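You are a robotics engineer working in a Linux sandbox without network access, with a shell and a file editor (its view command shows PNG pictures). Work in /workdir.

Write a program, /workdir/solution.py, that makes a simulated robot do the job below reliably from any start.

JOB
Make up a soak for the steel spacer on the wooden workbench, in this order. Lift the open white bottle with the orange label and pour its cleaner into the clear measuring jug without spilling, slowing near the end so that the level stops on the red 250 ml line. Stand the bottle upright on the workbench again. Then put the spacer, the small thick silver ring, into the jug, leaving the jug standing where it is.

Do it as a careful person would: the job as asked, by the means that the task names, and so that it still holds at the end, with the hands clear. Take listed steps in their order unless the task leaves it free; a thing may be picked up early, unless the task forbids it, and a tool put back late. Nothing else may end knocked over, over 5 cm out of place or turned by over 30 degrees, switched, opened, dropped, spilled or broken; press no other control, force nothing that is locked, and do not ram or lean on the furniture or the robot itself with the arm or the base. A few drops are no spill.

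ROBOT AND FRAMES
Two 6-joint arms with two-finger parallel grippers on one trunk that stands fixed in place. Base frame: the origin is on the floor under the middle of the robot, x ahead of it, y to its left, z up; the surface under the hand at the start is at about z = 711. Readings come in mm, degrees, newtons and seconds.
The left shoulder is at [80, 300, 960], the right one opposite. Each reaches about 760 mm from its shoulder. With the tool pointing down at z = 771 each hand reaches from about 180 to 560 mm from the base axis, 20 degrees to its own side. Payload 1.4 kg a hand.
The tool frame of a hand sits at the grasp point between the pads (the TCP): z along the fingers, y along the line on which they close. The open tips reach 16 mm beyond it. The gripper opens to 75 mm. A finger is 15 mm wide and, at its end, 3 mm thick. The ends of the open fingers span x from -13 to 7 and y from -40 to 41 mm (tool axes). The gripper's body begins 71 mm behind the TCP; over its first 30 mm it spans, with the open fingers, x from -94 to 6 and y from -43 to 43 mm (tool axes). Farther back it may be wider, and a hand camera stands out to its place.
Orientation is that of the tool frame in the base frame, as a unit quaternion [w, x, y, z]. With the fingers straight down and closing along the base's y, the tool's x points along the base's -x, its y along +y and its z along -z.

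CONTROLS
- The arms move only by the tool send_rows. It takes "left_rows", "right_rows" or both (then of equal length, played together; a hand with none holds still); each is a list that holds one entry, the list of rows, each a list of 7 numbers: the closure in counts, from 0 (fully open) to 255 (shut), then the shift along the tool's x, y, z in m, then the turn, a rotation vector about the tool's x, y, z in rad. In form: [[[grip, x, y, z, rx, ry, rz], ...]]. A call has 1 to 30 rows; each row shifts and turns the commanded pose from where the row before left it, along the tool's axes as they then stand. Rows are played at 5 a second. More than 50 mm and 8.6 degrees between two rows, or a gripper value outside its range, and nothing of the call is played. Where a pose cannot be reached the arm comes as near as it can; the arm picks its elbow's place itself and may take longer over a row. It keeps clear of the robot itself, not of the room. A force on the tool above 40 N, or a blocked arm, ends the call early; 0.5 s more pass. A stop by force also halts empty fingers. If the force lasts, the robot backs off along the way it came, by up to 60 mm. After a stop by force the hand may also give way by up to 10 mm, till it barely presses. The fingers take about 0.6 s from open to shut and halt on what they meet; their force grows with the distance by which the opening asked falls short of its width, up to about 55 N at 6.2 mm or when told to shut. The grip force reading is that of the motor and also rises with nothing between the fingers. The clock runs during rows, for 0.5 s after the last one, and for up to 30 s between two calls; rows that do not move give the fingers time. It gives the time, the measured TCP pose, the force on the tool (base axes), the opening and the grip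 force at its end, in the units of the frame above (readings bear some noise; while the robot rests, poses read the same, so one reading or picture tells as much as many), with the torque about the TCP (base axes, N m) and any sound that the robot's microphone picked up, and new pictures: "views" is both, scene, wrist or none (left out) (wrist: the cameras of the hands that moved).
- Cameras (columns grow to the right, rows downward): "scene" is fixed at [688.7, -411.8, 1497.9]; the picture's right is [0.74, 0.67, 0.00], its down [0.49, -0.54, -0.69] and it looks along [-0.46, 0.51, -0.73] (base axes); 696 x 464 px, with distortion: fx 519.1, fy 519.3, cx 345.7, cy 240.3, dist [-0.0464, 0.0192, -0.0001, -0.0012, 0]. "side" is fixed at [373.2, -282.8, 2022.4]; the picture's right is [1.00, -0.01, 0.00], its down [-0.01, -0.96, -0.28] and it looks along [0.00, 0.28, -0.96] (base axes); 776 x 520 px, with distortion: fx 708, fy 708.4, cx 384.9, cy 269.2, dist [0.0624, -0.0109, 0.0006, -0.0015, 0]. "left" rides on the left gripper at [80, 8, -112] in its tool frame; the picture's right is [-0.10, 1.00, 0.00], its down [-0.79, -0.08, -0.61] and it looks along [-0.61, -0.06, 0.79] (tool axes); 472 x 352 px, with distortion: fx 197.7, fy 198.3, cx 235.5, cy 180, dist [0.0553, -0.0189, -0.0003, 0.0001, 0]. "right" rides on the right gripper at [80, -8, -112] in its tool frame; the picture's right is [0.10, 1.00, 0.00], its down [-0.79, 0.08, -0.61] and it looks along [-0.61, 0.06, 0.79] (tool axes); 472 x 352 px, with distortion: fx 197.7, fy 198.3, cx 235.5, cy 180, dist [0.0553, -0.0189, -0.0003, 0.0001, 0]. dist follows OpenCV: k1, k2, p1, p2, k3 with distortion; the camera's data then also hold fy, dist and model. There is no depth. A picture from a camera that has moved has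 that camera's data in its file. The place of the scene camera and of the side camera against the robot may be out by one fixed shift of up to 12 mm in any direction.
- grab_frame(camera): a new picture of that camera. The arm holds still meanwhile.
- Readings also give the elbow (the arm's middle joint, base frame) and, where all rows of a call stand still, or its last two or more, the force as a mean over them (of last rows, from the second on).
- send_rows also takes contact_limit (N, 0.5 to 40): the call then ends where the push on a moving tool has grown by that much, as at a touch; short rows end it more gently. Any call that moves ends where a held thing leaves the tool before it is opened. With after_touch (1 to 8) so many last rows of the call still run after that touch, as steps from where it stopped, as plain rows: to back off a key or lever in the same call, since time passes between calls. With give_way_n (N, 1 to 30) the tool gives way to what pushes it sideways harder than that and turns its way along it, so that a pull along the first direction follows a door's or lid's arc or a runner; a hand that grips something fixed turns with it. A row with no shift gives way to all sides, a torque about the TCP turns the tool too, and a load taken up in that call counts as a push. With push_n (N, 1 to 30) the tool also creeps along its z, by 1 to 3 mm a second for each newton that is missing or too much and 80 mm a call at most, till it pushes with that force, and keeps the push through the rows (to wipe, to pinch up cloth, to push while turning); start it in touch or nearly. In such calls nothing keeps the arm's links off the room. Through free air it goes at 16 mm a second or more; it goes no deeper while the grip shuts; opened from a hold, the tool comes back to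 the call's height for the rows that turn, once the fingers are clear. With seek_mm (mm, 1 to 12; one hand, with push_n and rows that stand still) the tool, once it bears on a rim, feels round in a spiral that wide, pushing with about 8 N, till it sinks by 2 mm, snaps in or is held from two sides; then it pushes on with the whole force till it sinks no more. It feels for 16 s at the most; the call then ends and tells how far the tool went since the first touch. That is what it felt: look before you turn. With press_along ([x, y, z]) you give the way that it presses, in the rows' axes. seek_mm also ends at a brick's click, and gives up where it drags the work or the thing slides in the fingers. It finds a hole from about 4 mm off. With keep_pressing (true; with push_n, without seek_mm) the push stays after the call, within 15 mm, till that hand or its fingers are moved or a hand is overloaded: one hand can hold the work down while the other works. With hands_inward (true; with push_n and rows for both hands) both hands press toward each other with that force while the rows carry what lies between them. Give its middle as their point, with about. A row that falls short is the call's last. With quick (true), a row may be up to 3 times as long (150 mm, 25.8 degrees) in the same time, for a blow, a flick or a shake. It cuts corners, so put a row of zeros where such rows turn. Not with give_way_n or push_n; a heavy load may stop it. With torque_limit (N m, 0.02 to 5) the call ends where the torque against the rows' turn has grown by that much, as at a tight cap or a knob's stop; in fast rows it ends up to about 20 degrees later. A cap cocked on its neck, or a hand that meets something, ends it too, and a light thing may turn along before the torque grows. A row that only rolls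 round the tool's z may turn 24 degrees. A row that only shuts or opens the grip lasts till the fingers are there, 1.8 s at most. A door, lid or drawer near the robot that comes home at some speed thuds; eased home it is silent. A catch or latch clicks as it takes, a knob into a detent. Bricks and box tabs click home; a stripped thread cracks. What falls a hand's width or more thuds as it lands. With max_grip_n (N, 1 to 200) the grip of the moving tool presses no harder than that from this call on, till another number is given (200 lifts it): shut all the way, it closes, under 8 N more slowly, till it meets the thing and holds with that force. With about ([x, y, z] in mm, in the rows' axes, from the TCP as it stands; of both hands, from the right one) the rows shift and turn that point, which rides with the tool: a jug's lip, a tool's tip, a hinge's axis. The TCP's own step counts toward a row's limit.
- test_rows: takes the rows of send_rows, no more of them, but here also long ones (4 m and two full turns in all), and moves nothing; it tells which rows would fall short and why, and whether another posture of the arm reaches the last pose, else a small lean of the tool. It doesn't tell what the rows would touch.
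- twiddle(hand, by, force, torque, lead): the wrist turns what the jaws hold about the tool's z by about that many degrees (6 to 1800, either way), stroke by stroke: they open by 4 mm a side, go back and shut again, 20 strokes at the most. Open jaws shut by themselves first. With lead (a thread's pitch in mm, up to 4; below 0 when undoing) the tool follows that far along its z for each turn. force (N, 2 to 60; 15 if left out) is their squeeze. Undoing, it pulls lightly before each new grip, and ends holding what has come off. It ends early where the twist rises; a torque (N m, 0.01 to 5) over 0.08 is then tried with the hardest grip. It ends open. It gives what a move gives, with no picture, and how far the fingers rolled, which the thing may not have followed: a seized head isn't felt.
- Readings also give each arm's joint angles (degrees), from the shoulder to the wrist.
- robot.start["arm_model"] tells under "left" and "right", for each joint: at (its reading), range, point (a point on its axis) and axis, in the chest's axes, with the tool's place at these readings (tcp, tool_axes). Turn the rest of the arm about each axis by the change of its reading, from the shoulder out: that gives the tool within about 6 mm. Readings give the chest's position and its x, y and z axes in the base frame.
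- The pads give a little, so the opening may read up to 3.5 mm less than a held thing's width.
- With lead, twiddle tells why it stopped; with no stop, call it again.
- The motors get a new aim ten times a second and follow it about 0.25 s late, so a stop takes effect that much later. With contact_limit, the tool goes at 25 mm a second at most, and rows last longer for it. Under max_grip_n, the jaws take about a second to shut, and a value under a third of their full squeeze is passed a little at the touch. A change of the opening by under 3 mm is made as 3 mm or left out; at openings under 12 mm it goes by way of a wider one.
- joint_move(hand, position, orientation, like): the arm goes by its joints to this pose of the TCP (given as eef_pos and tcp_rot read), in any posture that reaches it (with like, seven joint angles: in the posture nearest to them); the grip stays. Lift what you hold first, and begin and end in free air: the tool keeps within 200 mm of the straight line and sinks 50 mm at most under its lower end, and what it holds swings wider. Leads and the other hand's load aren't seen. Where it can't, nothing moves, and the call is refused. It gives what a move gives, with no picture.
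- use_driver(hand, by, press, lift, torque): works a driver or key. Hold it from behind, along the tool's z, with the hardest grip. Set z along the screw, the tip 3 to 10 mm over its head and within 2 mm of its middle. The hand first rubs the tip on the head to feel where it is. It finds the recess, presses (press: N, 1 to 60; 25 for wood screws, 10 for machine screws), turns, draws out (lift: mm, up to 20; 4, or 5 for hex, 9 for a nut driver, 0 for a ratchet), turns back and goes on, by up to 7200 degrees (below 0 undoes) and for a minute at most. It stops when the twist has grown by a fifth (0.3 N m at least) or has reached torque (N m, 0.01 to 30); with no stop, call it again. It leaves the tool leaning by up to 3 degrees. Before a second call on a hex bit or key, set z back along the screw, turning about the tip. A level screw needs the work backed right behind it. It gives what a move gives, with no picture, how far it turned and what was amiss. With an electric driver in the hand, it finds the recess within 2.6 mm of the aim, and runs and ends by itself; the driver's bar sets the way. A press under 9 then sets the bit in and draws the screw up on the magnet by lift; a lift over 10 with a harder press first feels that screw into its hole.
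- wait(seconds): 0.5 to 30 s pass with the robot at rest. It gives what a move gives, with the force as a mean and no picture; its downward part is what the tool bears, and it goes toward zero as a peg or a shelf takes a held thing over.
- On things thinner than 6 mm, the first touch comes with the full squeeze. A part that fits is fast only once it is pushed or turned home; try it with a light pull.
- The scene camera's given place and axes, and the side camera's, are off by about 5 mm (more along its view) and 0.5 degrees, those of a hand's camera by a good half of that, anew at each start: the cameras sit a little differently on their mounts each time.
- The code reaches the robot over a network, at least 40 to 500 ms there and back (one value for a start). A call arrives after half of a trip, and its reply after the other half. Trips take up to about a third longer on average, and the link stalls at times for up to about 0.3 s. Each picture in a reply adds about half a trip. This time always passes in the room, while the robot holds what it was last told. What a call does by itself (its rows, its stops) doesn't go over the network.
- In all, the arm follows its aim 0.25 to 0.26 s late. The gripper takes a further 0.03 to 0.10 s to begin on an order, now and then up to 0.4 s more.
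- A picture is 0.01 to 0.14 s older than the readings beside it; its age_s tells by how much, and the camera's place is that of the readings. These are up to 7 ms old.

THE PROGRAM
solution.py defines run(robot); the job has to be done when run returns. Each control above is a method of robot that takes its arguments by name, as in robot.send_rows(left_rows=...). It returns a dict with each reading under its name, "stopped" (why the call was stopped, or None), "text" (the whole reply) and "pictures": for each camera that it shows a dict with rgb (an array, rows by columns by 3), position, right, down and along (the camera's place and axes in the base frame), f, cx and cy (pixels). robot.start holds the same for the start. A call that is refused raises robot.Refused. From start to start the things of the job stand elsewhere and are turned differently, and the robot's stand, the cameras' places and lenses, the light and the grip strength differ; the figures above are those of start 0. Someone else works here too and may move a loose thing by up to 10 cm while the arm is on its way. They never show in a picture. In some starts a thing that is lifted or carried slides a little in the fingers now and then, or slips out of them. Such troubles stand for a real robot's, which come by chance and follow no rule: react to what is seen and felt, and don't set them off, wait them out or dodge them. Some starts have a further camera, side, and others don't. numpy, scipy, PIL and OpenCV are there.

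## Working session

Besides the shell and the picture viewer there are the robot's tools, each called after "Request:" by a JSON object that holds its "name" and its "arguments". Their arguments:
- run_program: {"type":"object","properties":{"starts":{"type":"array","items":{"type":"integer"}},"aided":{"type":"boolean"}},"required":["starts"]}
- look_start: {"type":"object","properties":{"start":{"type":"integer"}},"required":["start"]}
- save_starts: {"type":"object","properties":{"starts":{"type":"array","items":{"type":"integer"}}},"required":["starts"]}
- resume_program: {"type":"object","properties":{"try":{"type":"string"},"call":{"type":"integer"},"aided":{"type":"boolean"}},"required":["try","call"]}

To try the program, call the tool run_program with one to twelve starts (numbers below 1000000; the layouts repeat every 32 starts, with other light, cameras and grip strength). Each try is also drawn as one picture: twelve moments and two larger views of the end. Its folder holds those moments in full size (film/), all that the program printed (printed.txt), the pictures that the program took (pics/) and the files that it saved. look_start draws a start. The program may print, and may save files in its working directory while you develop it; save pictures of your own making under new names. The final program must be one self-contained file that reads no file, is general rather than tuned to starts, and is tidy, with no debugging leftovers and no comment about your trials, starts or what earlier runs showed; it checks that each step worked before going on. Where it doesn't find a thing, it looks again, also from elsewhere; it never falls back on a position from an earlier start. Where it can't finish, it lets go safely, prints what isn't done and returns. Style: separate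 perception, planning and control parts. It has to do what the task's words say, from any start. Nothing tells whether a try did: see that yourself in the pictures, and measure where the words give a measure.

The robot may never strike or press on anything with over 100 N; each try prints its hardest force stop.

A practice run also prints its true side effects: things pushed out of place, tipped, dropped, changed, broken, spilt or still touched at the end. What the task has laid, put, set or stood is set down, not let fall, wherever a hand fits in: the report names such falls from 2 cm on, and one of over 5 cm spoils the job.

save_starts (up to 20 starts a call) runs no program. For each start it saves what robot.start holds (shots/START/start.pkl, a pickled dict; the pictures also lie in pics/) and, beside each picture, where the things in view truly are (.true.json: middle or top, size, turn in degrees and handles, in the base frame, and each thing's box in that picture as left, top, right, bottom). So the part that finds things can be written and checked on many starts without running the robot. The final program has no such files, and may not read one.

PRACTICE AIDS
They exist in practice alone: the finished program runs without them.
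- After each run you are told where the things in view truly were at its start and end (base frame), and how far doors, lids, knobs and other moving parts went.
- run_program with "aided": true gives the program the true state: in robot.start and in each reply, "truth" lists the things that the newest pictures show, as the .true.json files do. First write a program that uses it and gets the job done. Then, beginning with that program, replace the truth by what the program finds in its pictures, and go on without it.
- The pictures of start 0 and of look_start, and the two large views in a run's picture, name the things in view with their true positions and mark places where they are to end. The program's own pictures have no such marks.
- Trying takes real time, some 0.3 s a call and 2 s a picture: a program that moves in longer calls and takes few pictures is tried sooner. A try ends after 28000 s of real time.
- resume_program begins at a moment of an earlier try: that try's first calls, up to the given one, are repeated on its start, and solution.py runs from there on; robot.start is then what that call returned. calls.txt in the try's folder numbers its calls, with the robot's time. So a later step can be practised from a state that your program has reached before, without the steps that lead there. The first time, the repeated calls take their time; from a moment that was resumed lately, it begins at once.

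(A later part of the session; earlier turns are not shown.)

Request:
{"name": "run_program", "arguments": {"starts": [9,23,21,12,25], "aided": true}}

```text
start 9: the program ran to its end; ended at 21 s after 16 calls; force stops 0; side effects: none; picture: runs/006_start9/film.png
truly, at the start (base frame, mm): bath cleaner bottle middle [337.0, -278.0, 835.0], turned -116.0 degrees; measuring jug middle [460.0, 33.0, 783.0], turned -21.0 degrees; wooden workbench top [660.0, -137.0, 711.0], turned -90.0 degrees; thick steel spacer middle [403.0, 172.0, 720.0], turned 21.0 degrees; lid middle [500.0, -430.0, 723.0], turned -90.0 degrees; red bar bush middle [610.0, -310.0, 733.0], turned -90.0 degrees; red bar bush middle [620.0, -400.0, 733.0], turned -90.0 degrees; red test probe middle [600.0, 453.0, 722.0], turned 90.0 degrees; two-core probe lead middle [668.0, 293.0, 714.0]; short end link nut middle [665.0, -160.0, 759.0], turned 90.0 degrees; long end link middle [600.0, -106.0, 742.0], turned -90.0 degrees; short end link middle [665.0, -84.0, 742.0], turned 90.0 degrees; long end link nut middle [600.0, -5.0, 759.0], turned -90.0 degrees; test supply power key middle [755.0, 374.0, 738.0], slid to -0.0 (shut 0.0, open 2.0); grease tub lid middle [730.0, -480.0, 760.0], turned -90.0 degrees; grease tub middle [730.0, -480.0, 736.0], turned -90.0 degrees
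truly, at the end (base frame, mm): bath cleaner bottle middle [337.0, -278.0, 835.0], turned -116.0 degrees; measuring jug middle [461.0, 29.0, 783.0], turned -22.0 degrees; wooden workbench top [660.0, -137.0, 711.0], turned -90.0 degrees; thick steel spacer middle [461.0, 27.0, 724.0], turned 12.0 degrees; long end link nut middle [600.0, -5.0, 759.0], turned -90.0 degrees; lid middle [500.0, -430.0, 723.0], turned -90.0 degrees; red bar bush middle [610.0, -310.0, 733.0], turned -90.0 degrees; long end link middle [600.0, -106.0, 742.0], turned -90.0 degrees; red bar bush middle [620.0, -400.0, 733.0], turned -90.0 degrees; short end link middle [665.0, -84.0, 742.0], turned 90.0 degrees; short end link nut middle [665.0, -160.0, 759.0], turned 90.0 degrees; parts scale tare button middle [764.0, 65.0, 730.0], slid to -0.0 (shut 0.0, open 2.0); two-core probe lead middle [668.0, 293.0, 714.0]; grease tub lid middle [730.0, -480.0, 760.0], turned -90.0 degrees; grease tub middle [730.0, -480.0, 736.0], turned -90.0 degrees; parts bath run key middle [789.0, -228.0, 741.0], slid to -0.0 (shut 0.0, open 2.0)
truly, parts that move: test supply power key slides from 0 (shut) to 2 (open) mm: -0 at the start, -0 to -0 on the way, -0 at the end; parts scale tare button slides from 0 (shut) to 2 (open) mm: -0 at the start, -0 to -0 on the way, -0 at the end; parts bath run key slides from 0 (shut) to 2 (open) mm: -0 at the start, -0 to -0 on the way, -0 at the end
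 left t 2.3 pos [402.8, 171.7, 857.6] err [-0.2 -0.3 -2.4] [0.3 0.5 0.2] q [20.5, 18.0, 0.0, 112.2, 30.4, 90.0, 0.2] F [4.1, -1.8, -0.4] Tq [-0.02, 0.14, -0.01] w 75.0 0.0
 left t 5.0 pos [403.5, 170.9, 790.9] err [ 1.6 -2.2  3.6] [-0.2 -0.3  0.2] q [20.6, 25.8, 0.0, 119.2, 14.6, 90.0, 0.3] F [-2.4, 2.5, 2.1] Tq [0.02, 0.11, -0.02] w 75.0 0.0
 left t 7.8 pos [403.5, 171.1, 736.3] err [ 2.5 -2.4  4.2] [-0.4 -0.4  0.3] q [20.5, 34.8, 0.0, 121.5, 3.3, 89.9, 0.4] F [1.0, 0.0, 2.2] Tq [-0.04, 0.08, 0.0] w 75.0 0.0
grip left t 10.2 pos [403.1, 171.3, 735.7] err [ 2.1 -2.2  3.6] [-0.5 -0.5  0.3] q [20.5, 34.8, 0.0, 121.8, 2.8, 89.8, 0.3] F [0.3, 0.8, 3.9] Tq [0.01, 0.1, 0.02] w 33.0 50.1
 left t 13.4 pos [399.1, 172.4, 891.2] err [-3.9  0.4 -8.8] [0.3 1.3 0. ] q [20.5, 15.1, 0.0, 107.7, 38.6, 89.8, 0.1] F [0.0, 0.1, -2.6] Tq [-0.03, -0.05, -0.01] w 32.9 49.5
[('measu', [461.0, 29.0, 783.0], 0), ('thick', [399.0, 176.0, 873.0], 1)]
 left t 16.5 pos [440.4, 43.1, 898.3] err [-1.5  1.9 -1.7] [0.1 0.3 0.6] q [34.0, 34.7, 0.0, 77.7, 48.0, 90.0, 0.5] F [-6.2, 4.1, -2.0] Tq [-0.02, -0.04, 0.02] w 32.9 49.9
900 [('measu', [461.0, 29.0, 783.0], 0), ('thick', [441.0, 48.0, 875.0], 2)]
open left t 19.2 pos [440.4, 42.7, 898.5] err [-1.5  1.5 -1.5] [-0.1  0.4  0.4] q [34.0, 34.7, 0.0, 77.7, 47.9, 89.8, 0.4] F [-2.5, 0.7, 0.1] Tq [0.01, 0.05, 0.04] w 46.9 0.0
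: [198.0, -299.9, 1196.1]
left joints allow a turn about the tool's z of: [120.0, -120.0]
chest position: [0.0, -0.2, 960.1]
chest axes: [[1.0, 0.0, 0.0], [0.0, 1.0, 0.0], [0.0, 0.0, 1.0]]
heard: thud
 left t 20.3 pos [441.6, 41.5, 915.8] err [-0.3  0.3 -4.2] [-0.1  0.4  0.4] q [34.0, 34.6, 0.0, 73.8, 51.9, 89.8, 0.4] F [-1.8, 1.9, -1.9] Tq [-0.07, -0.02, 0.02] w 46.9 0.0
[('measu', [461.0, 29.0, 783.0], 0), ('thick', [461.0, 27.0, 724.0], 0)]

start 23: the program ran to its end; ended at 39 s after 38 calls; force stops 0; side effects: jug was pushed out of place; jug is still touched; picture: runs/006_start23/film.png
truly, at the start (base frame, mm): bath cleaner bottle middle [381.0, -282.0, 835.0], turned 170.0 degrees; measuring jug middle [419.0, 38.0, 783.0], turned -4.0 degrees; wooden workbench top [660.0, -87.0, 711.0], turned -90.0 degrees; thick steel spacer middle [394.0, 242.0, 720.0], turned 29.0 degrees; lid middle [500.0, -380.0, 723.0], turned -90.0 degrees; red bar bush middle [610.0, -260.0, 733.0], turned -90.0 degrees; red bar bush middle [620.0, -350.0, 733.0], turned -90.0 degrees; short end link nut middle [665.0, -110.0, 759.0], turned 90.0 degrees; grease tub lid middle [730.0, -430.0, 760.0], turned -90.0 degrees; grease tub middle [730.0, -430.0, 736.0], turned -90.0 degrees; long end link middle [600.0, -56.0, 742.0], turned -90.0 degrees; two-core probe lead middle [668.0, 343.0, 714.0]; red test probe middle [600.0, 503.0, 722.0], turned 90.0 degrees; short end link middle [665.0, -34.0, 742.0], turned 90.0 degrees; parts bath run key middle [789.0, -178.0, 741.0], slid to -0.0 (shut 0.0, open 2.0); long end link nut middle [600.0, 45.0, 759.0], turned -90.0 degrees
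truly, at the end (base frame, mm): bath cleaner bottle middle [381.0, -282.0, 835.0], turned 170.0 degrees; measuring jug middle [392.0, 57.0, 910.0], turned 2.0 degrees; wooden workbench top [660.0, -87.0, 711.0], turned -90.0 degrees; thick steel spacer middle [378.0, 55.0, 849.0], turned -2.0 degrees; lid middle [500.0, -380.0, 723.0], turned -90.0 degrees; red bar bush middle [610.0, -260.0, 733.0], turned -90.0 degrees; red bar bush middle [620.0, -350.0, 733.0], turned -90.0 degrees; long end link nut middle [600.0, 45.0, 759.0], turned -90.0 degrees; short end link nut middle [665.0, -110.0, 759.0], turned 90.0 degrees; long end link middle [600.0, -56.0, 742.0], turned -90.0 degrees; grease tub lid middle [730.0, -430.0, 760.0], turned -90.0 degrees; grease tub middle [730.0, -430.0, 736.0], turned -90.0 degrees; short end link middle [665.0, -34.0, 742.0], turned 90.0 degrees; parts bath run key middle [789.0, -178.0, 741.0], slid to -0.0 (shut 0.0, open 2.0); steel parts dish middle [590.0, -620.0, 732.0], turned -90.0 degrees; parts bath lid middle [870.0, -130.0, 871.0], turned -90.0 degrees
truly, parts that move: parts bath run key slides from 0 (shut) to 2 (open) mm: -0 at the start, -0 to -0 on the way, -0 at the end; parts scale tare button slides from 0 (shut) to 2 (open) mm: -0 at the start, -0 to -0 on the way, -0 at the end
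0.04, 0.04] w 33.0 49.9
785 [('measu', [419.0, 38.0, 783.0], 0), ('thick', [399.0, 40.0, 770.0], 2)]
 left t 22.4 pos [402.1, 41.3, 785.3] err [ 2.  -0.8  5.3] [-0.5 -0.3  0.4] q [37.0, 37.1, 0.0, 101.7, 20.6, 90.0, 0.3] F [-1.5, 1.9, 2.4] Tq [-0.06, 0.01, 0.04] w 33.0 50.5
780 [('measu', [419.0, 37.0, 784.0], 1), ('thick', [401.0, 39.0, 769.0], 2)]
 left t 23.4 pos [405.7, 38.6, 784.2] err [ 5.6 -3.5  9.2] [-1.  -1.2  0.4] q [37.1, 37.4, 0.0, 101.8, 19.2, 90.0, 0.3] F [0.4, 0.6, 2.3] Tq [-0.08, -0.02, 0.01] w 33.0 49.7
775 [('measu', [421.0, 36.0, 785.0], 2), ('thick', [405.0, 35.0, 768.0], 1)]
 left t 24.5 pos [409.6, 35.5, 782.3] err [ 9.5 -6.6 12.3] [-1.8 -2.   0.4] q [37.1, 37.8, 0.0, 101.8, 17.7, 90.0, 0.3] F [0.1, 0.2, 3.8] Tq [-0.08, -0.02, 0.0] w 33.0 50.3
770 [('measu', [422.0, 35.0, 786.0], 4), ('thick', [410.0, 32.0, 767.0], 1)]
 left t 25.6 pos [411.6, 34.4, 781.5] err [11.5 -7.7 16.5] [-2.1 -2.5  0.5] q [37.0, 38.0, 0.0, 101.9, 16.9, 89.9, 0.3] F [-2.0, 1.4, 5.4] Tq [-0.09, -0.07, 0.03] w 33.0 49.7
765 [('measu', [423.0, 34.0, 786.0], 4), ('thick', [412.0, 31.0, 766.0], 1)]
 left t 26.6 pos [414.1, 33.0, 780.5] err [14.  -9.1 20.5] [-2.5 -3.   0.5] q [37.0, 38.2, 0.0, 101.9, 16.0, 90.0, 0.3] F [-1.3, 0.7, 6.5] Tq [-0.09, -0.05, 0.04] w 33.0 50.7
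760 [('measu', [424.0, 34.0, 786.0], 5), ('thick', [414.0, 29.0, 765.0], 2)]
 left t 27.7 pos [417.9, 29.5, 779.2] err [ 17.8 -12.6  24.2] [-3.2 -3.9  0.4] q [37.0, 38.6, 0.0, 101.9, 14.5, 90.0, 0.3] F [-1.7, 1.5, 7.1] Tq [-0.06, -0.08, 0.02] w 33.0 49.8
755 [('measu', [426.0, 32.0, 787.0], 7), ('thick', [419.0, 25.0, 764.0], 3)]
 left t 28.7 pos [422.8, 25.7, 776.6] err [ 22.7 -16.4  26.6] [-3.9 -4.9  0.4] q [37.1, 39.2, 0.0, 101.9, 12.6, 90.0, 0.3] F [-0.5, 1.4, 7.5] Tq [-0.06, -0.11, 0.01] w 33.0 49.5
750 [('measu', [428.0, 31.0, 788.0], 9), ('thick', [424.0, 21.0, 762.0], 4)]
open left t 35.6 pos [426.5, 22.6, 778.6] err [ 26.4 -19.5  28.6] [-4.5 -5.7  0.3] q [37.1, 39.3, 0.0, 101.5, 12.0, 90.0, 0.3] F [-1.3, 1.3, 6.9] Tq [-0.14, -0.12, 0.02] w 39.2 0.0
lbow: [288.0, -299.9, 1122.1]
left joints allow a turn about the tool's z of: [120.0, -120.0]
chest position: [-0.2, -0.2, 959.9]
chest axes: [[1.0, 0.0, 0.0001], [0.0, 1.0, 0.0], [-0.0001, 0.0, 1.0]]
 left t 38.6 pos [396.7, 46.7, 905.2] err [ -3.4   4.6 -14.8] [1.5 2.1 0.1] q [36.9, 27.8, 0.0, 86.4, 48.4, 89.8, -0.1] F [-0.6, 1.4, -6.9] Tq [-0.11, -0.07, -0.02] w 44.7 0.1
[('measu', [392.0, 57.0, 910.0], 26), ('thick', [378.0, 55.0, 849.0], 26)]

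start 21: the program ran to its end; ended at 29 s after 38 calls; force stops 0; side effects: jug was pushed out of place; picture: runs/006_start21/film.png
truly, at the start (base frame, mm): bath cleaner bottle middle [410.0, -222.0, 835.0], turned 113.0 degrees; measuring jug middle [490.0, 57.0, 783.0], turned -18.0 degrees; wooden workbench top [710.0, -137.0, 711.0], turned -90.0 degrees; thick steel spacer middle [530.0, 198.0, 720.0], turned 45.0 degrees; lid middle [550.0, -430.0, 723.0], turned -90.0 degrees; red bar bush middle [660.0, -310.0, 733.0], turned -90.0 degrees; red bar bush middle [670.0, -400.0, 733.0], turned -90.0 degrees; short end link nut middle [715.0, -160.0, 759.0], turned 90.0 degrees; long end link middle [650.0, -106.0, 742.0], turned -90.0 degrees; short end link middle [715.0, -84.0, 742.0], turned 90.0 degrees; red test probe middle [650.0, 453.0, 722.0], turned 90.0 degrees; long end link nut middle [650.0, -5.0, 759.0], turned -90.0 degrees; grease tub lid middle [780.0, -480.0, 760.0], turned -90.0 degrees; two-core probe lead middle [718.0, 293.0, 714.0]; grease tub middle [780.0, -480.0, 736.0], turned -90.0 degrees; parts bath run key middle [839.0, -228.0, 741.0], slid to -0.0 (shut 0.0, open 2.0)
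truly, at the end (base frame, mm): bath cleaner bottle middle [410.0, -222.0, 835.0], turned 113.0 degrees; measuring jug middle [455.0, -50.0, 783.0], turned -24.0 degrees; wooden workbench top [710.0, -137.0, 711.0], turned -90.0 degrees; thick steel spacer middle [521.0, 193.0, 720.0], turned 45.0 degrees; lid middle [550.0, -430.0, 723.0], turned -90.0 degrees; red bar bush middle [660.0, -310.0, 733.0], turned -90.0 degrees; long end link nut middle [650.0, -5.0, 759.0], turned -90.0 degrees; red bar bush middle [670.0, -400.0, 733.0], turned -90.0 degrees; long end link middle [650.0, -106.0, 742.0], turned -90.0 degrees; short end link nut middle [715.0, -160.0, 759.0], turned 90.0 degrees; short end link middle [715.0, -84.0, 742.0], turned 90.0 degrees; grease tub lid middle [780.0, -480.0, 760.0], turned -90.0 degrees; grease tub middle [780.0, -480.0, 736.0], turned -90.0 degrees; two-core probe lead middle [718.0, 293.0, 714.0]; parts bath run key middle [839.0, -228.0, 741.0], slid to -0.0 (shut 0.0, open 2.0); parts scale tare button middle [814.0, 65.0, 730.0], slid to -0.0 (shut 0.0, open 2.0)
truly, parts that move: parts bath run key slides from 0 (shut) to 2 (open) mm: -0 at the start, -0 to -0 on the way, -0 at the end; parts scale tare button slides from 0 (shut) to 2 (open) mm: -0 at the start, -0 to -0 on the way, -0 at the end; test supply power key slides from 0 (shut) to 2 (open) mm: -0 at the start, -0 to -0 on the way, -0 at the end
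785 [('measu', [464.0, -11.0, 784.0], 0), ('thick', [521.0, 193.0, 720.0], 0)]
 left t 18.5 pos [470.8, 67.9, 790.8] err [ 8.1 -1.2 10.8] [-2.5 -0.8  0.4] q [28.8, 52.3, 0.0, 71.4, 44.5, 88.1, -0.2] F [-2.4, 5.9, 22.2] Tq [-0.98, -0.18, -0.13] w 0.0 44.3
780 [('measu', [464.0, -11.0, 784.0], 0), ('thick', [521.0, 193.0, 720.0], 0)]
 left t 19.4 pos [470.8, 67.6, 790.5] err [ 8.1 -1.5 15.5] [-2.5 -0.6  0.3] q [28.8, 52.4, 0.0, 71.4, 44.4, 88.1, -0.2] F [-5.8, 6.8, 24.0] Tq [-1.03, -0.16, -0.1] w 0.0 43.5
775 [('measu', [464.0, -11.0, 784.0], 0), ('thick', [521.0, 193.0, 720.0], 0)]
 left t 20.2 pos [470.9, 67.1, 790.0] err [ 8.2 -2.  20. ] [-2.7 -0.6  0.3] q [28.8, 52.4, 0.0, 71.4, 44.3, 87.8, -0.3] F [-7.7, 7.2, 25.5] Tq [-1.06, -0.16, -0.11] w 0.0 43.5
770 [('measu', [464.0, -11.0, 784.0], 0), ('thick', [521.0, 193.0, 720.0], 0)]
 left t 21.0 pos [471.1, 66.4, 789.9] err [ 8.4 -2.7 24.9] [-3.2 -0.4  0.2] q [28.7, 52.5, 0.0, 71.3, 44.2, 87.4, -0.4] F [-7.5, 9.1, 27.3] Tq [-1.2, -0.21, -0.15] w 0.0 44.0
765 [('measu', [465.0, -11.0, 784.0], 0), ('thick', [521.0, 193.0, 720.0], 0)]
 left t 21.9 pos [470.5, 66.3, 788.3] err [ 7.8 -2.8 28.3] [-3.1 -0.2  0.2] q [28.7, 52.8, 0.0, 71.3, 44.2, 87.2, -0.4] F [-8.4, 9.6, 29.4] Tq [-1.26, -0.19, -0.16] w 0.0 43.7
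760 [('measu', [465.0, -11.0, 784.0], 0), ('thick', [521.0, 193.0, 720.0], 0)]
 left t 22.7 pos [478.1, 54.8, 787.9] err [ 15.4 -14.3  32.9] [-5.8 -1.4  0. ] q [28.8, 53.4, 0.0, 70.4, 42.2, 85.5, -0.1] F [-4.1, 7.3, 30.2] Tq [-0.91, 0.66, -0.32] w 0.0 43.6
755 [('measu', [470.0, -20.0, 783.0], 0), ('thick', [521.0, 193.0, 720.0], 0)]
 left t 23.6 pos [477.2, 54.0, 784.4] err [ 14.5 -15.1  34.4] [-6.5 -0.6 -0.1] q [28.7, 53.8, 0.0, 70.4, 41.9, 84.5, -0.1] F [-5.4, 7.3, 29.8] Tq [-1.02, 0.56, -0.38] w 0.0 43.4
750 [('measu', [470.0, -21.0, 783.0], 0), ('thick', [521.0, 193.0, 720.0], 0)]
open left t 25.5 pos [476.3, 56.0, 728.3] err [ 13.6 -13.1 -21.7] [-2.9 -2.2 -0.1] q [29.9, 60.0, 0.0, 72.2, 34.5, 88.6, 0.2] F [1.4, -2.5, 10.7] Tq [0.1, -0.06, -0.02] w 46.2 0.0
lbow: [289.0, -299.0, 1121.0]
left joints allow a turn about the tool's z of: [120.0, -120.0]
chest position: [-0.1, -0.1, 959.8]
chest axes: [[1.0, 0.0, 0.0002], [0.0, 1.0, 0.0], [-0.0002, 0.0, 1.0]]
 left t 28.4 pos [458.2, 69.9, 856.5] err [ -4.5   0.8 -63.5] [ 0.3  2.6 -0. ] q [29.6, 49.6, 0.0, 61.1, 61.7, 88.9, 0.0] F [5.0, -2.7, -2.2] Tq [-0.03, -0.03, -0.02] w 46.4 0.0
[('measu', [455.0, -50.0, 783.0], 0), ('thick', [521.0, 193.0, 720.0], 0)]

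start 12: the program ran to its end; ended at 50 s after 38 calls; force stops 0; side effects: none; picture: runs/006_start12/film.png
truly, at the start (base frame, mm): bath cleaner bottle middle [379.0, -146.0, 835.0], turned -81.0 degrees; measuring jug middle [449.0, 21.0, 783.0], turned 13.0 degrees; wooden workbench top [710.0, -87.0, 711.0], turned -90.0 degrees; thick steel spacer middle [403.0, 176.0, 720.0], turned 96.0 degrees; lid middle [550.0, -380.0, 723.0], turned -90.0 degrees; red bar bush middle [660.0, -260.0, 733.0], turned -90.0 degrees; red bar bush middle [670.0, -350.0, 733.0], turned -90.0 degrees; red test probe middle [650.0, 503.0, 722.0], turned 90.0 degrees; two-core probe lead middle [718.0, 343.0, 714.0]; long end link nut middle [650.0, 45.0, 759.0], turned -90.0 degrees; vice jaw middle [360.0, -670.0, 781.0], slid to 0.0 (shut 0.0, open 80.0); short end link nut middle [715.0, -110.0, 759.0], turned 90.0 degrees; long end link middle [650.0, -56.0, 742.0], turned -90.0 degrees; grease tub lid middle [780.0, -430.0, 760.0], turned -90.0 degrees; steel parts dish middle [640.0, -620.0, 732.0], turned -90.0 degrees; grease tub middle [780.0, -430.0, 736.0], turned -90.0 degrees
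truly, at the end (base frame, mm): bath cleaner bottle middle [379.0, -146.0, 835.0], turned -81.0 degrees; measuring jug middle [415.0, 52.0, 783.0], turned 19.0 degrees; wooden workbench top [710.0, -87.0, 711.0], turned -90.0 degrees; thick steel spacer middle [427.0, 33.0, 724.0], turned 88.0 degrees; lid middle [550.0, -380.0, 723.0], turned -90.0 degrees; long end link nut middle [650.0, 45.0, 759.0], turned -90.0 degrees; long end link middle [650.0, -56.0, 742.0], turned -90.0 degrees; red bar bush middle [660.0, -260.0, 733.0], turned -90.0 degrees; red bar bush middle [670.0, -350.0, 733.0], turned -90.0 degrees; short end link middle [715.0, -34.0, 742.0], turned 90.0 degrees; short end link nut middle [715.0, -110.0, 759.0], turned 90.0 degrees; vice jaw middle [360.0, -670.0, 781.0], slid to 0.0 (shut 0.0, open 80.0); grease tub lid middle [780.0, -430.0, 760.0], turned -90.0 degrees; parts scale tare button middle [814.0, 115.0, 730.0], slid to -0.0 (shut 0.0, open 2.0); steel parts dish middle [640.0, -620.0, 732.0], turned -90.0 degrees; grease tub middle [780.0, -430.0, 736.0], turned -90.0 degrees
truly, parts that move: vice jaw slides from 0 (shut) to 80 (open) mm: 0 at the start, 0 to 0 on the way, 0 at the end; parts scale tare button slides from 0 (shut) to 2 (open) mm: -0 at the start, -0 to -0 on the way, -0 at the end; parts bath run key slides from 0 (shut) to 2 (open) mm: -0 at the start, -0 to -0 on the way, -0 at the end
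 0.4] F [0.6, -0.9, 0.7] Tq [0.08, 0.07, 0.02] w 32.6 57.9
785 [('measu', [449.0, 21.0, 784.0], 0), ('thick', [439.0, 21.0, 770.0], 1)]
 left t 28.0 pos [439.6, 13.8, 786.7] err [ 1.2 -0.8  6.7] [-0.2 -0.1  0.4] q [37.0, 39.5, 0.0, 100.0, 10.3, 90.1, 0.4] F [-0.2, 0.0, 2.6] Tq [0.03, 0.02, 0.05] w 32.6 58.0
780 [('measu', [450.0, 21.0, 784.0], 1), ('thick', [440.0, 19.0, 769.0], 1)]
 left t 29.8 pos [442.4, 11.3, 785.8] err [ 4.  -3.3 10.8] [-0.8 -0.8  0.3] q [37.0, 39.8, 0.0, 100.0, 9.1, 90.1, 0.4] F [-2.9, 2.2, 3.6] Tq [-0.04, -0.01, 0.04] w 32.6 57.7
775 [('measu', [451.0, 20.0, 785.0], 2), ('thick', [444.0, 17.0, 768.0], 1)]
 left t 31.4 pos [443.4, 10.6, 785.4] err [ 5.  -4.  15.4] [-0.8 -1.   0.3] q [37.0, 39.9, 0.0, 100.1, 8.7, 90.1, 0.4] F [-1.4, 2.0, 5.7] Tq [0.0, 0.0, 0.04] w 32.6 57.9
770 [('measu', [452.0, 20.0, 785.0], 2), ('thick', [445.0, 16.0, 768.0], 1)]
 left t 33.0 pos [446.4, 9.0, 784.6] err [ 8.  -5.6 19.6] [-1.4 -1.7  0.4] q [37.0, 40.2, 0.0, 100.1, 7.5, 90.1, 0.4] F [-2.6, 1.9, 6.7] Tq [-0.01, 0.02, 0.03] w 32.6 58.3
765 [('measu', [453.0, 19.0, 785.0], 3), ('thick', [448.0, 14.0, 767.0], 2)]
 left t 34.6 pos [447.9, 8.2, 784.4] err [ 9.5 -6.4 24.4] [-1.5 -2.   0.5] q [37.0, 40.3, 0.0, 100.1, 7.0, 90.2, 0.3] F [-3.2, 2.7, 8.3] Tq [0.01, 0.0, 0.04] w 32.6 58.2
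760 [('measu', [454.0, 19.0, 785.0], 3), ('thick', [449.0, 13.0, 767.0], 2)]
 left t 36.2 pos [451.2, 6.1, 783.6] err [12.8 -8.5 28.6] [-2.1 -2.9  0.5] q [37.0, 40.7, 0.0, 100.1, 5.7, 90.3, 0.3] F [-3.4, 2.6, 9.5] Tq [0.01, 0.03, 0.06] w 32.6 58.3
755 [('measu', [455.0, 17.0, 785.0], 3), ('thick', [453.0, 11.0, 766.0], 3)]
 left t 38.0 pos [454.1, 4.8, 782.9] err [15.7 -9.8 32.9] [-2.4 -3.6  0.6] q [37.0, 41.0, 0.0, 100.2, 4.6, 90.5, 0.3] F [-6.3, 4.8, 12.2] Tq [0.0, 0.02, 0.06] w 32.6 57.6
750 [('measu', [457.0, 16.0, 786.0], 4), ('thick', [456.0, 9.0, 766.0], 4)]
open left t 45.8 pos [461.1, -3.2, 788.8] err [ 22.7 -17.8  38.8] [-4.6 -5.4  0.2] q [37.0, 40.8, 0.0, 100.4, 1.7, 89.8, 0.3] F [-2.3, 1.3, 9.8] Tq [-0.05, 0.08, 0.03] w 42.2 0.1
lbow: [199.0, -300.9, 1196.1]
left joints allow a turn about the tool's z of: [120.0, -120.0]
chest position: [-0.1, -0.2, 960.1]
chest axes: [[1.0, 0.0, 0.0002], [0.0, 1.0, 0.0], [-0.0002, 0.0, 1.0]]
 left t 49.1 pos [437.8, 15.9, 912.5] err [-0.6  1.3 -7.5] [0.5 0.8 0. ] q [36.9, 28.6, 0.0, 86.1, 36.1, 89.9, 0.0] F [3.2, -2.0, -2.2] Tq [-0.04, -0.04, -0.01] w 46.7 0.1
[('measu', [415.0, 52.0, 783.0], 0), ('thick', [427.0, 33.0, 724.0], 0)]

start 25: the program ran to its end; ended at 42 s after 38 calls; force stops 0; side effects: none; picture: runs/006_start25/film.png
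truly, at the start (base frame, mm): bath cleaner bottle middle [376.0, -216.0, 835.0], turned 2.0 degrees; measuring jug middle [410.0, -58.0, 783.0], turned 23.0 degrees; wooden workbench top [660.0, -87.0, 711.0], turned -90.0 degrees; thick steel spacer middle [343.0, 273.0, 720.0], turned 169.0 degrees; lid middle [500.0, -380.0, 723.0], turned -90.0 degrees; red bar bush middle [610.0, -260.0, 733.0], turned -90.0 degrees; red bar bush middle [620.0, -350.0, 733.0], turned -90.0 degrees; two-core probe lead middle [668.0, 343.0, 714.0]; red test probe middle [600.0, 503.0, 722.0], turned 90.0 degrees; short end link nut middle [665.0, -110.0, 759.0], turned 90.0 degrees; long end link nut middle [600.0, 45.0, 759.0], turned -90.0 degrees; long end link middle [600.0, -56.0, 742.0], turned -90.0 degrees; grease tub lid middle [730.0, -430.0, 760.0], turned -90.0 degrees; grease tub middle [730.0, -430.0, 736.0], turned -90.0 degrees; vice jaw middle [310.0, -670.0, 781.0], slid to 0.0 (shut 0.0, open 80.0); short end link middle [665.0, -34.0, 742.0], turned 90.0 degrees
truly, at the end (base frame, mm): bath cleaner bottle middle [376.0, -216.0, 835.0], turned 2.0 degrees; measuring jug middle [413.0, -64.0, 783.0], turned 11.0 degrees; wooden workbench top [660.0, -87.0, 711.0], turned -90.0 degrees; thick steel spacer middle [385.0, -50.0, 724.0], turned 117.0 degrees; lid middle [500.0, -380.0, 723.0], turned -90.0 degrees; red bar bush middle [610.0, -260.0, 733.0], turned -90.0 degrees; red bar bush middle [620.0, -350.0, 733.0], turned -90.0 degrees; long end link nut middle [600.0, 45.0, 759.0], turned -90.0 degrees; long end link middle [600.0, -56.0, 742.0], turned -90.0 degrees; short end link nut middle [665.0, -110.0, 759.0], turned 90.0 degrees; short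 end link middle [665.0, -34.0, 742.0], turned 90.0 degrees; grease tub lid middle [730.0, -430.0, 760.0], turned -90.0 degrees; grease tub middle [730.0, -430.0, 736.0], turned -90.0 degrees; vice jaw middle [310.0, -670.0, 781.0], slid to 0.0 (shut 0.0, open 80.0); steel parts dish middle [590.0, -620.0, 732.0], turned -90.0 degrees; vice screw bar middle [235.0, -670.0, 757.0], turned to 0.0 degrees (shut 0.0, open 200.0)
truly, parts that move: vice jaw slides from 0 (shut) to 80 (open) mm: 0 at the start, 0 to 0 on the way, 0 at the end; vice screw bar turns from 0 (shut) to 200 (open) degrees: 0 at the start, 0 to 0 on the way, 0 at the end; parts scale tare button slides from 0 (shut) to 2 (open) mm: -0 at the start, -0 to -0 on the way, -0 at the end
3.1 57.5
785 [('measu', [411.0, -61.0, 785.0], 2), ('thick', [381.0, -45.0, 785.0], 2)]
 left t 27.1 pos [381.9, -33.5, 801.3] err [ 2.7 12.  21.3] [-2.4 -1.6  3. ] q [45.7, 59.9, 0.0, 55.0, 62.3, 89.4, 1.4] F [2.1, -1.5, 7.4] Tq [-0.5, -0.34, 0.04] w 33.1 57.9
780 [('measu', [411.0, -61.0, 785.0], 2), ('thick', [381.0, -45.0, 785.0], 2)]
 left t 28.5 pos [382.3, -33.7, 800.9] err [ 3.1 11.8 25.9] [-2.4 -1.6  3. ] q [45.7, 59.9, 0.0, 55.1, 62.1, 89.4, 1.4] F [4.5, -4.3, 8.2] Tq [-0.53, -0.35, 0.0] w 33.1 58.0
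775 [('measu', [411.0, -61.0, 785.0], 2), ('thick', [382.0, -46.0, 785.0], 2)]
 left t 29.9 pos [382.7, -34.3, 800.8] err [ 3.5 11.2 30.8] [-2.7 -1.6  3. ] q [45.7, 59.9, 0.0, 55.1, 62.0, 89.4, 1.4] F [2.4, -1.6, 10.4] Tq [-0.55, -0.36, 0.03] w 33.1 57.8
770 [('measu', [412.0, -61.0, 785.0], 2), ('thick', [382.0, -46.0, 785.0], 2)]
 left t 31.3 pos [383.0, -34.4, 800.4] err [ 3.8 11.1 35.4] [-2.7 -1.7  3. ] q [45.7, 59.8, 0.0, 55.4, 61.6, 89.4, 1.3] F [-0.9, 0.9, 10.7] Tq [-0.55, -0.34, 0.01] w 33.1 58.0
765 [('measu', [412.0, -62.0, 785.0], 2), ('thick', [382.0, -46.0, 785.0], 3)]
 left t 32.8 pos [383.1, -34.7, 799.6] err [ 3.9 10.8 39.6] [-2.9 -1.7  2.8] q [45.7, 59.7, 0.0, 55.6, 61.3, 89.4, 1.3] F [0.0, -0.4, 14.1] Tq [-0.66, -0.43, 0.07] w 33.1 57.7
760 [('measu', [412.0, -62.0, 785.0], 2), ('thick', [382.0, -47.0, 785.0], 3)]
 left t 34.2 pos [382.8, -35.2, 799.6] err [ 3.6 10.3 44.6] [-2.9 -1.8  2.8] q [45.8, 59.8, 0.0, 55.6, 61.2, 89.4, 1.3] F [-2.3, 2.4, 13.9] Tq [-0.72, -0.4, -0.03] w 33.1 58.0
755 [('measu', [412.0, -62.0, 785.0], 2), ('thick', [383.0, -47.0, 784.0], 3)]
 left t 35.6 pos [383.1, -35.6, 799.2] err [ 3.9  9.9 49.2] [-2.9 -1.8  2.7] q [45.7, 59.8, 0.0, 55.6, 61.2, 89.4, 1.3] F [-5.8, 7.1, 15.0] Tq [-0.72, -0.42, 0.01] w 33.1 58.3
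750 [('measu', [412.0, -62.0, 785.0], 2), ('thick', [383.0, -47.0, 784.0], 3)]
open left t 38.6 pos [390.8, -46.0, 802.4] err [11.6 -0.5 52.4] [-5.4 -3.5  2.7] q [45.7, 59.8, 0.0, 54.7, 59.2, 88.8, 1.1] F [-1.0, 1.2, 17.1] Tq [-0.72, -0.39, -0.02] w 44.6 0.0
[199.9, -299.1, 1195.1]
left joints allow a turn about the tool's z of: [120.0, -120.0]
chest position: [-0.1, 0.2, 960.0]
chest axes: [[1.0, 0.0, 0.0003], [0.0, 1.0, -0.0001], [-0.0003, 0.0001, 1.0]]
 left t 41.8 pos [373.4, -24.2, 902.1] err [ -5.8  21.3 -17.9] [0.2 0.4 2.7] q [45.8, 60.5, 0.0, 31.3, 88.6, 89.8, 1.1] F [-2.1, 0.6, -1.0] Tq [-0.03, -0.04, 0.03] w 47.2 0.1
[('measu', [413.0, -64.0, 783.0], 0), ('thick', [385.0, -50.0, 724.0], 0)]
```

```bash
cd /workdir; ls; ls dev runs; cat dev/common.py; cat dev/kin.py; cat dev/mk.sh
```

```text
dev
pics
runs
shots
solution.py
start0
v
dev:
calib.py
common.py
e1.py
e2.py
e3.py
e4.py
fitshape.py
jugavg.py
kin.py
mk.sh
reach.py
sh.npy
vis0.py

runs:
003_start9
004_start31
005_start26
006_start12
006_start21
006_start23
006_start25
006_start9
import pickle, json, glob, numpy as np, cv2
def load(s): return pickle.load(open(f'/workdir/shots/{s}/start.pkl','rb'))
def truth(s):
    T={}
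    for f in sorted(glob.glob(f'/workdir/shots/{s}/pics/*.true.json')):
        for t in json.load(open(f))['things']:
            T.setdefault(t['name'],t)
    return T
def sheet(ims,cols,path,scale=1):
    h=max(i.shape[0] for i in ims); w=max(i.shape[1] for i in ims)
    rows=(len(ims)+cols-1)//cols
    S=np.zeros((rows*h,cols*w,3),np.uint8)
    for k,i in enumerate(ims):
        S[k//cols*h:k//cols*h+i.shape[0],k%cols*w:k%cols*w+i.shape[1]]=i
    if scale!=1: S=cv2.resize(S,None,fx=scale,fy=scale,interpolation=cv2.INTER_AREA if scale<1 else cv2.INTER_CUBIC)
    cv2.imwrite(path,S[:,:,::-1])
def pics(run,cam):
    out=[]
    for f in sorted(glob.glob(f'/workdir/runs/{run}*/pics/*_{cam}.png')):
        d=json.load(open(f[:-4]+'.json')); d={k:(np.array(v) if isinstance(v,list) else v) for k,v in d.items()}
        d['rgb']=cv2.imread(f)[:,:,::-1].copy(); d['file']=f; d['n']=int(f.split('/')[-1].split('_')[0]); out.append(d)
    return out
def tag(im,t,s=0.6):
    im=np.ascontiguousarray(im).copy(); cv2.putText(im,str(t),(5,18),0,s,(255,255,0),2); return im
import numpy as np
from scipy.spatial.transform import Rotation as Rot
def pose(reply, h):
    w,x,y,z = reply[h+'_tcp_rot']
    T=np.eye(4); T[:3,:3]=Rot.from_quat([x,y,z,w]).as_matrix(); T[:3,3]=reply[h+'_eef_pos']; return T
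def mk(p,R):
    T=np.eye(4); T[:3,:3]=R; T[:3,3]=p; return T
def rz(d): return Rot.from_euler('z',d,degrees=True).as_matrix()
def ry(d): return Rot.from_euler('y',d,degrees=True).as_matrix()
def rx(d): return Rot.from_euler('x',d,degrees=True).as_matrix()
DOWN=np.diag([-1.,1,-1])
def toolR(az,pitch,roll=0):
    "tool z heads along az, pitch below level (90 = down)"
    return rz(az)@ry(pitch-90)@DOWN@rz(roll)
def rows_between(A,B,grip,mm=30,deg=6):
    rv=Rot.from_matrix(A[:3,:3].T@B[:3,:3]).as_rotvec()
    n=int(max(1,np.ceil(np.linalg.norm(B[:3,3]-A[:3,3])/mm),np.ceil(np.degrees(np.linalg.norm(rv))/deg)))
    rows=[];R=A[:3,:3]
    for i in range(n):
        rows.append([grip]+list(R.T@(B[:3,3]-A[:3,3])/n/1000)+list(rv/n))
        R=R@Rot.from_rotvec(rv/n).as_matrix()
    return [[float(v) for v in r] for r in rows]
def diff(A,B):
    return (B[:3,3]-A[:3,3]).round(1), np.degrees(Rot.from_matrix(B[:3,:3]@A[:3,:3].T).as_rotvec()).round(2)
class Arm:
    def __init__(s,robot,h):
        s.r=robot;s.h=h;s.last=robot.start;s.cmd=pose(robot.start,h);s.grip=0
    @property
    def T(s): return pose(s.last,s.h)
    def send(s,rows,**kw):
        for i in range(0,len(rows),30):
            s.last=s.r.send_rows(**{s.h+'_rows':[rows[i:i+30]]},**kw)
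            if s.last['stopped']: print('STOP',s.last['stopped']);break
        return s.last
    def go(s,B,mm=30,deg=6,**kw):
        r=s.send(rows_between(s.cmd,B,s.grip,mm,deg),**kw); s.cmd=B.copy(); s.show(); return r
    def show(s,tag=''):
        l=s.last;h=s.h
        print(tag,h,'t',l['clock'],'pos',l[h+'_eef_pos'],'err',*diff(s.cmd,s.T),'q',l[h+'_joint angles'],'F',l[h+'_contact_force'],'Tq',l[h+'_torque'],'w',l[h+'_grip_width'],l[h+'_grasp_force'])
L1,L2,A2,L4,L6,X6=264.0,252.3,-13.76,74.0,166.0,44.3
def ik(T,h='right'):
    s=1 if h=='right' else -1
    R=T[...,:3,:3];p=T[...,:3,3]
    W=p-L6*R[...,2]-X6*R[...,0]-np.array([60,-300*s,960.])
    q1=np.arctan2(W[...,1],W[...,0]); r=np.hypot(W[...,0],W[...,1])-20
    e=np.stack([np.cos(q1),np.sin(q1),0*q1],-1); n=np.stack([-np.sin(q1),np.cos(q1),0*q1],-1)
    d=R[...,2]
    q5=np.arcsin(np.clip((d*n).sum(-1),-1,1))
    a=np.arctan2((d*e).sum(-1),d[...,2])%(2*np.pi)
    r4=r-L4*np.sin(a); z4=W[...,2]-L4*np.cos(a)
    D=np.hypot(r4,z4); c=(D**2-L1**2-L2**2)/(2*L1*L2)
    el=np.arccos(np.where(abs(c)<1,c,np.nan))
    q2=np.arctan2(r4,z4)-np.arctan2(L2*np.sin(el),L1+L2*np.cos(el))
    q3=el-np.radians(A2); q4=a-q2-q3
    x0=np.cos(a)[...,None]*e-np.sin(a)[...,None]*np.array([0,0,1.])
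    y0=np.cross(d,x0)
    q6=np.arctan2((R[...,0]*y0).sum(-1),(R[...,0]*x0).sum(-1))
    return np.degrees(np.stack([s*q1,q2,q3,q4,np.pi/2-s*q5,s*q6],-1))
LO=np.array([-140,-80,10,-80,10,-110]);HI=np.array([160,110,168,80,170,110])
def margin(q): return np.nan_to_num(np.minimum(q-LO,HI-q).min(-1),nan=-99)
#!/bin/bash
# build solution.py from dev parts
cat "$@" | grep -v '^from kin import\|^from vis0 import\|^from common import' > /workdir/solution.py
```

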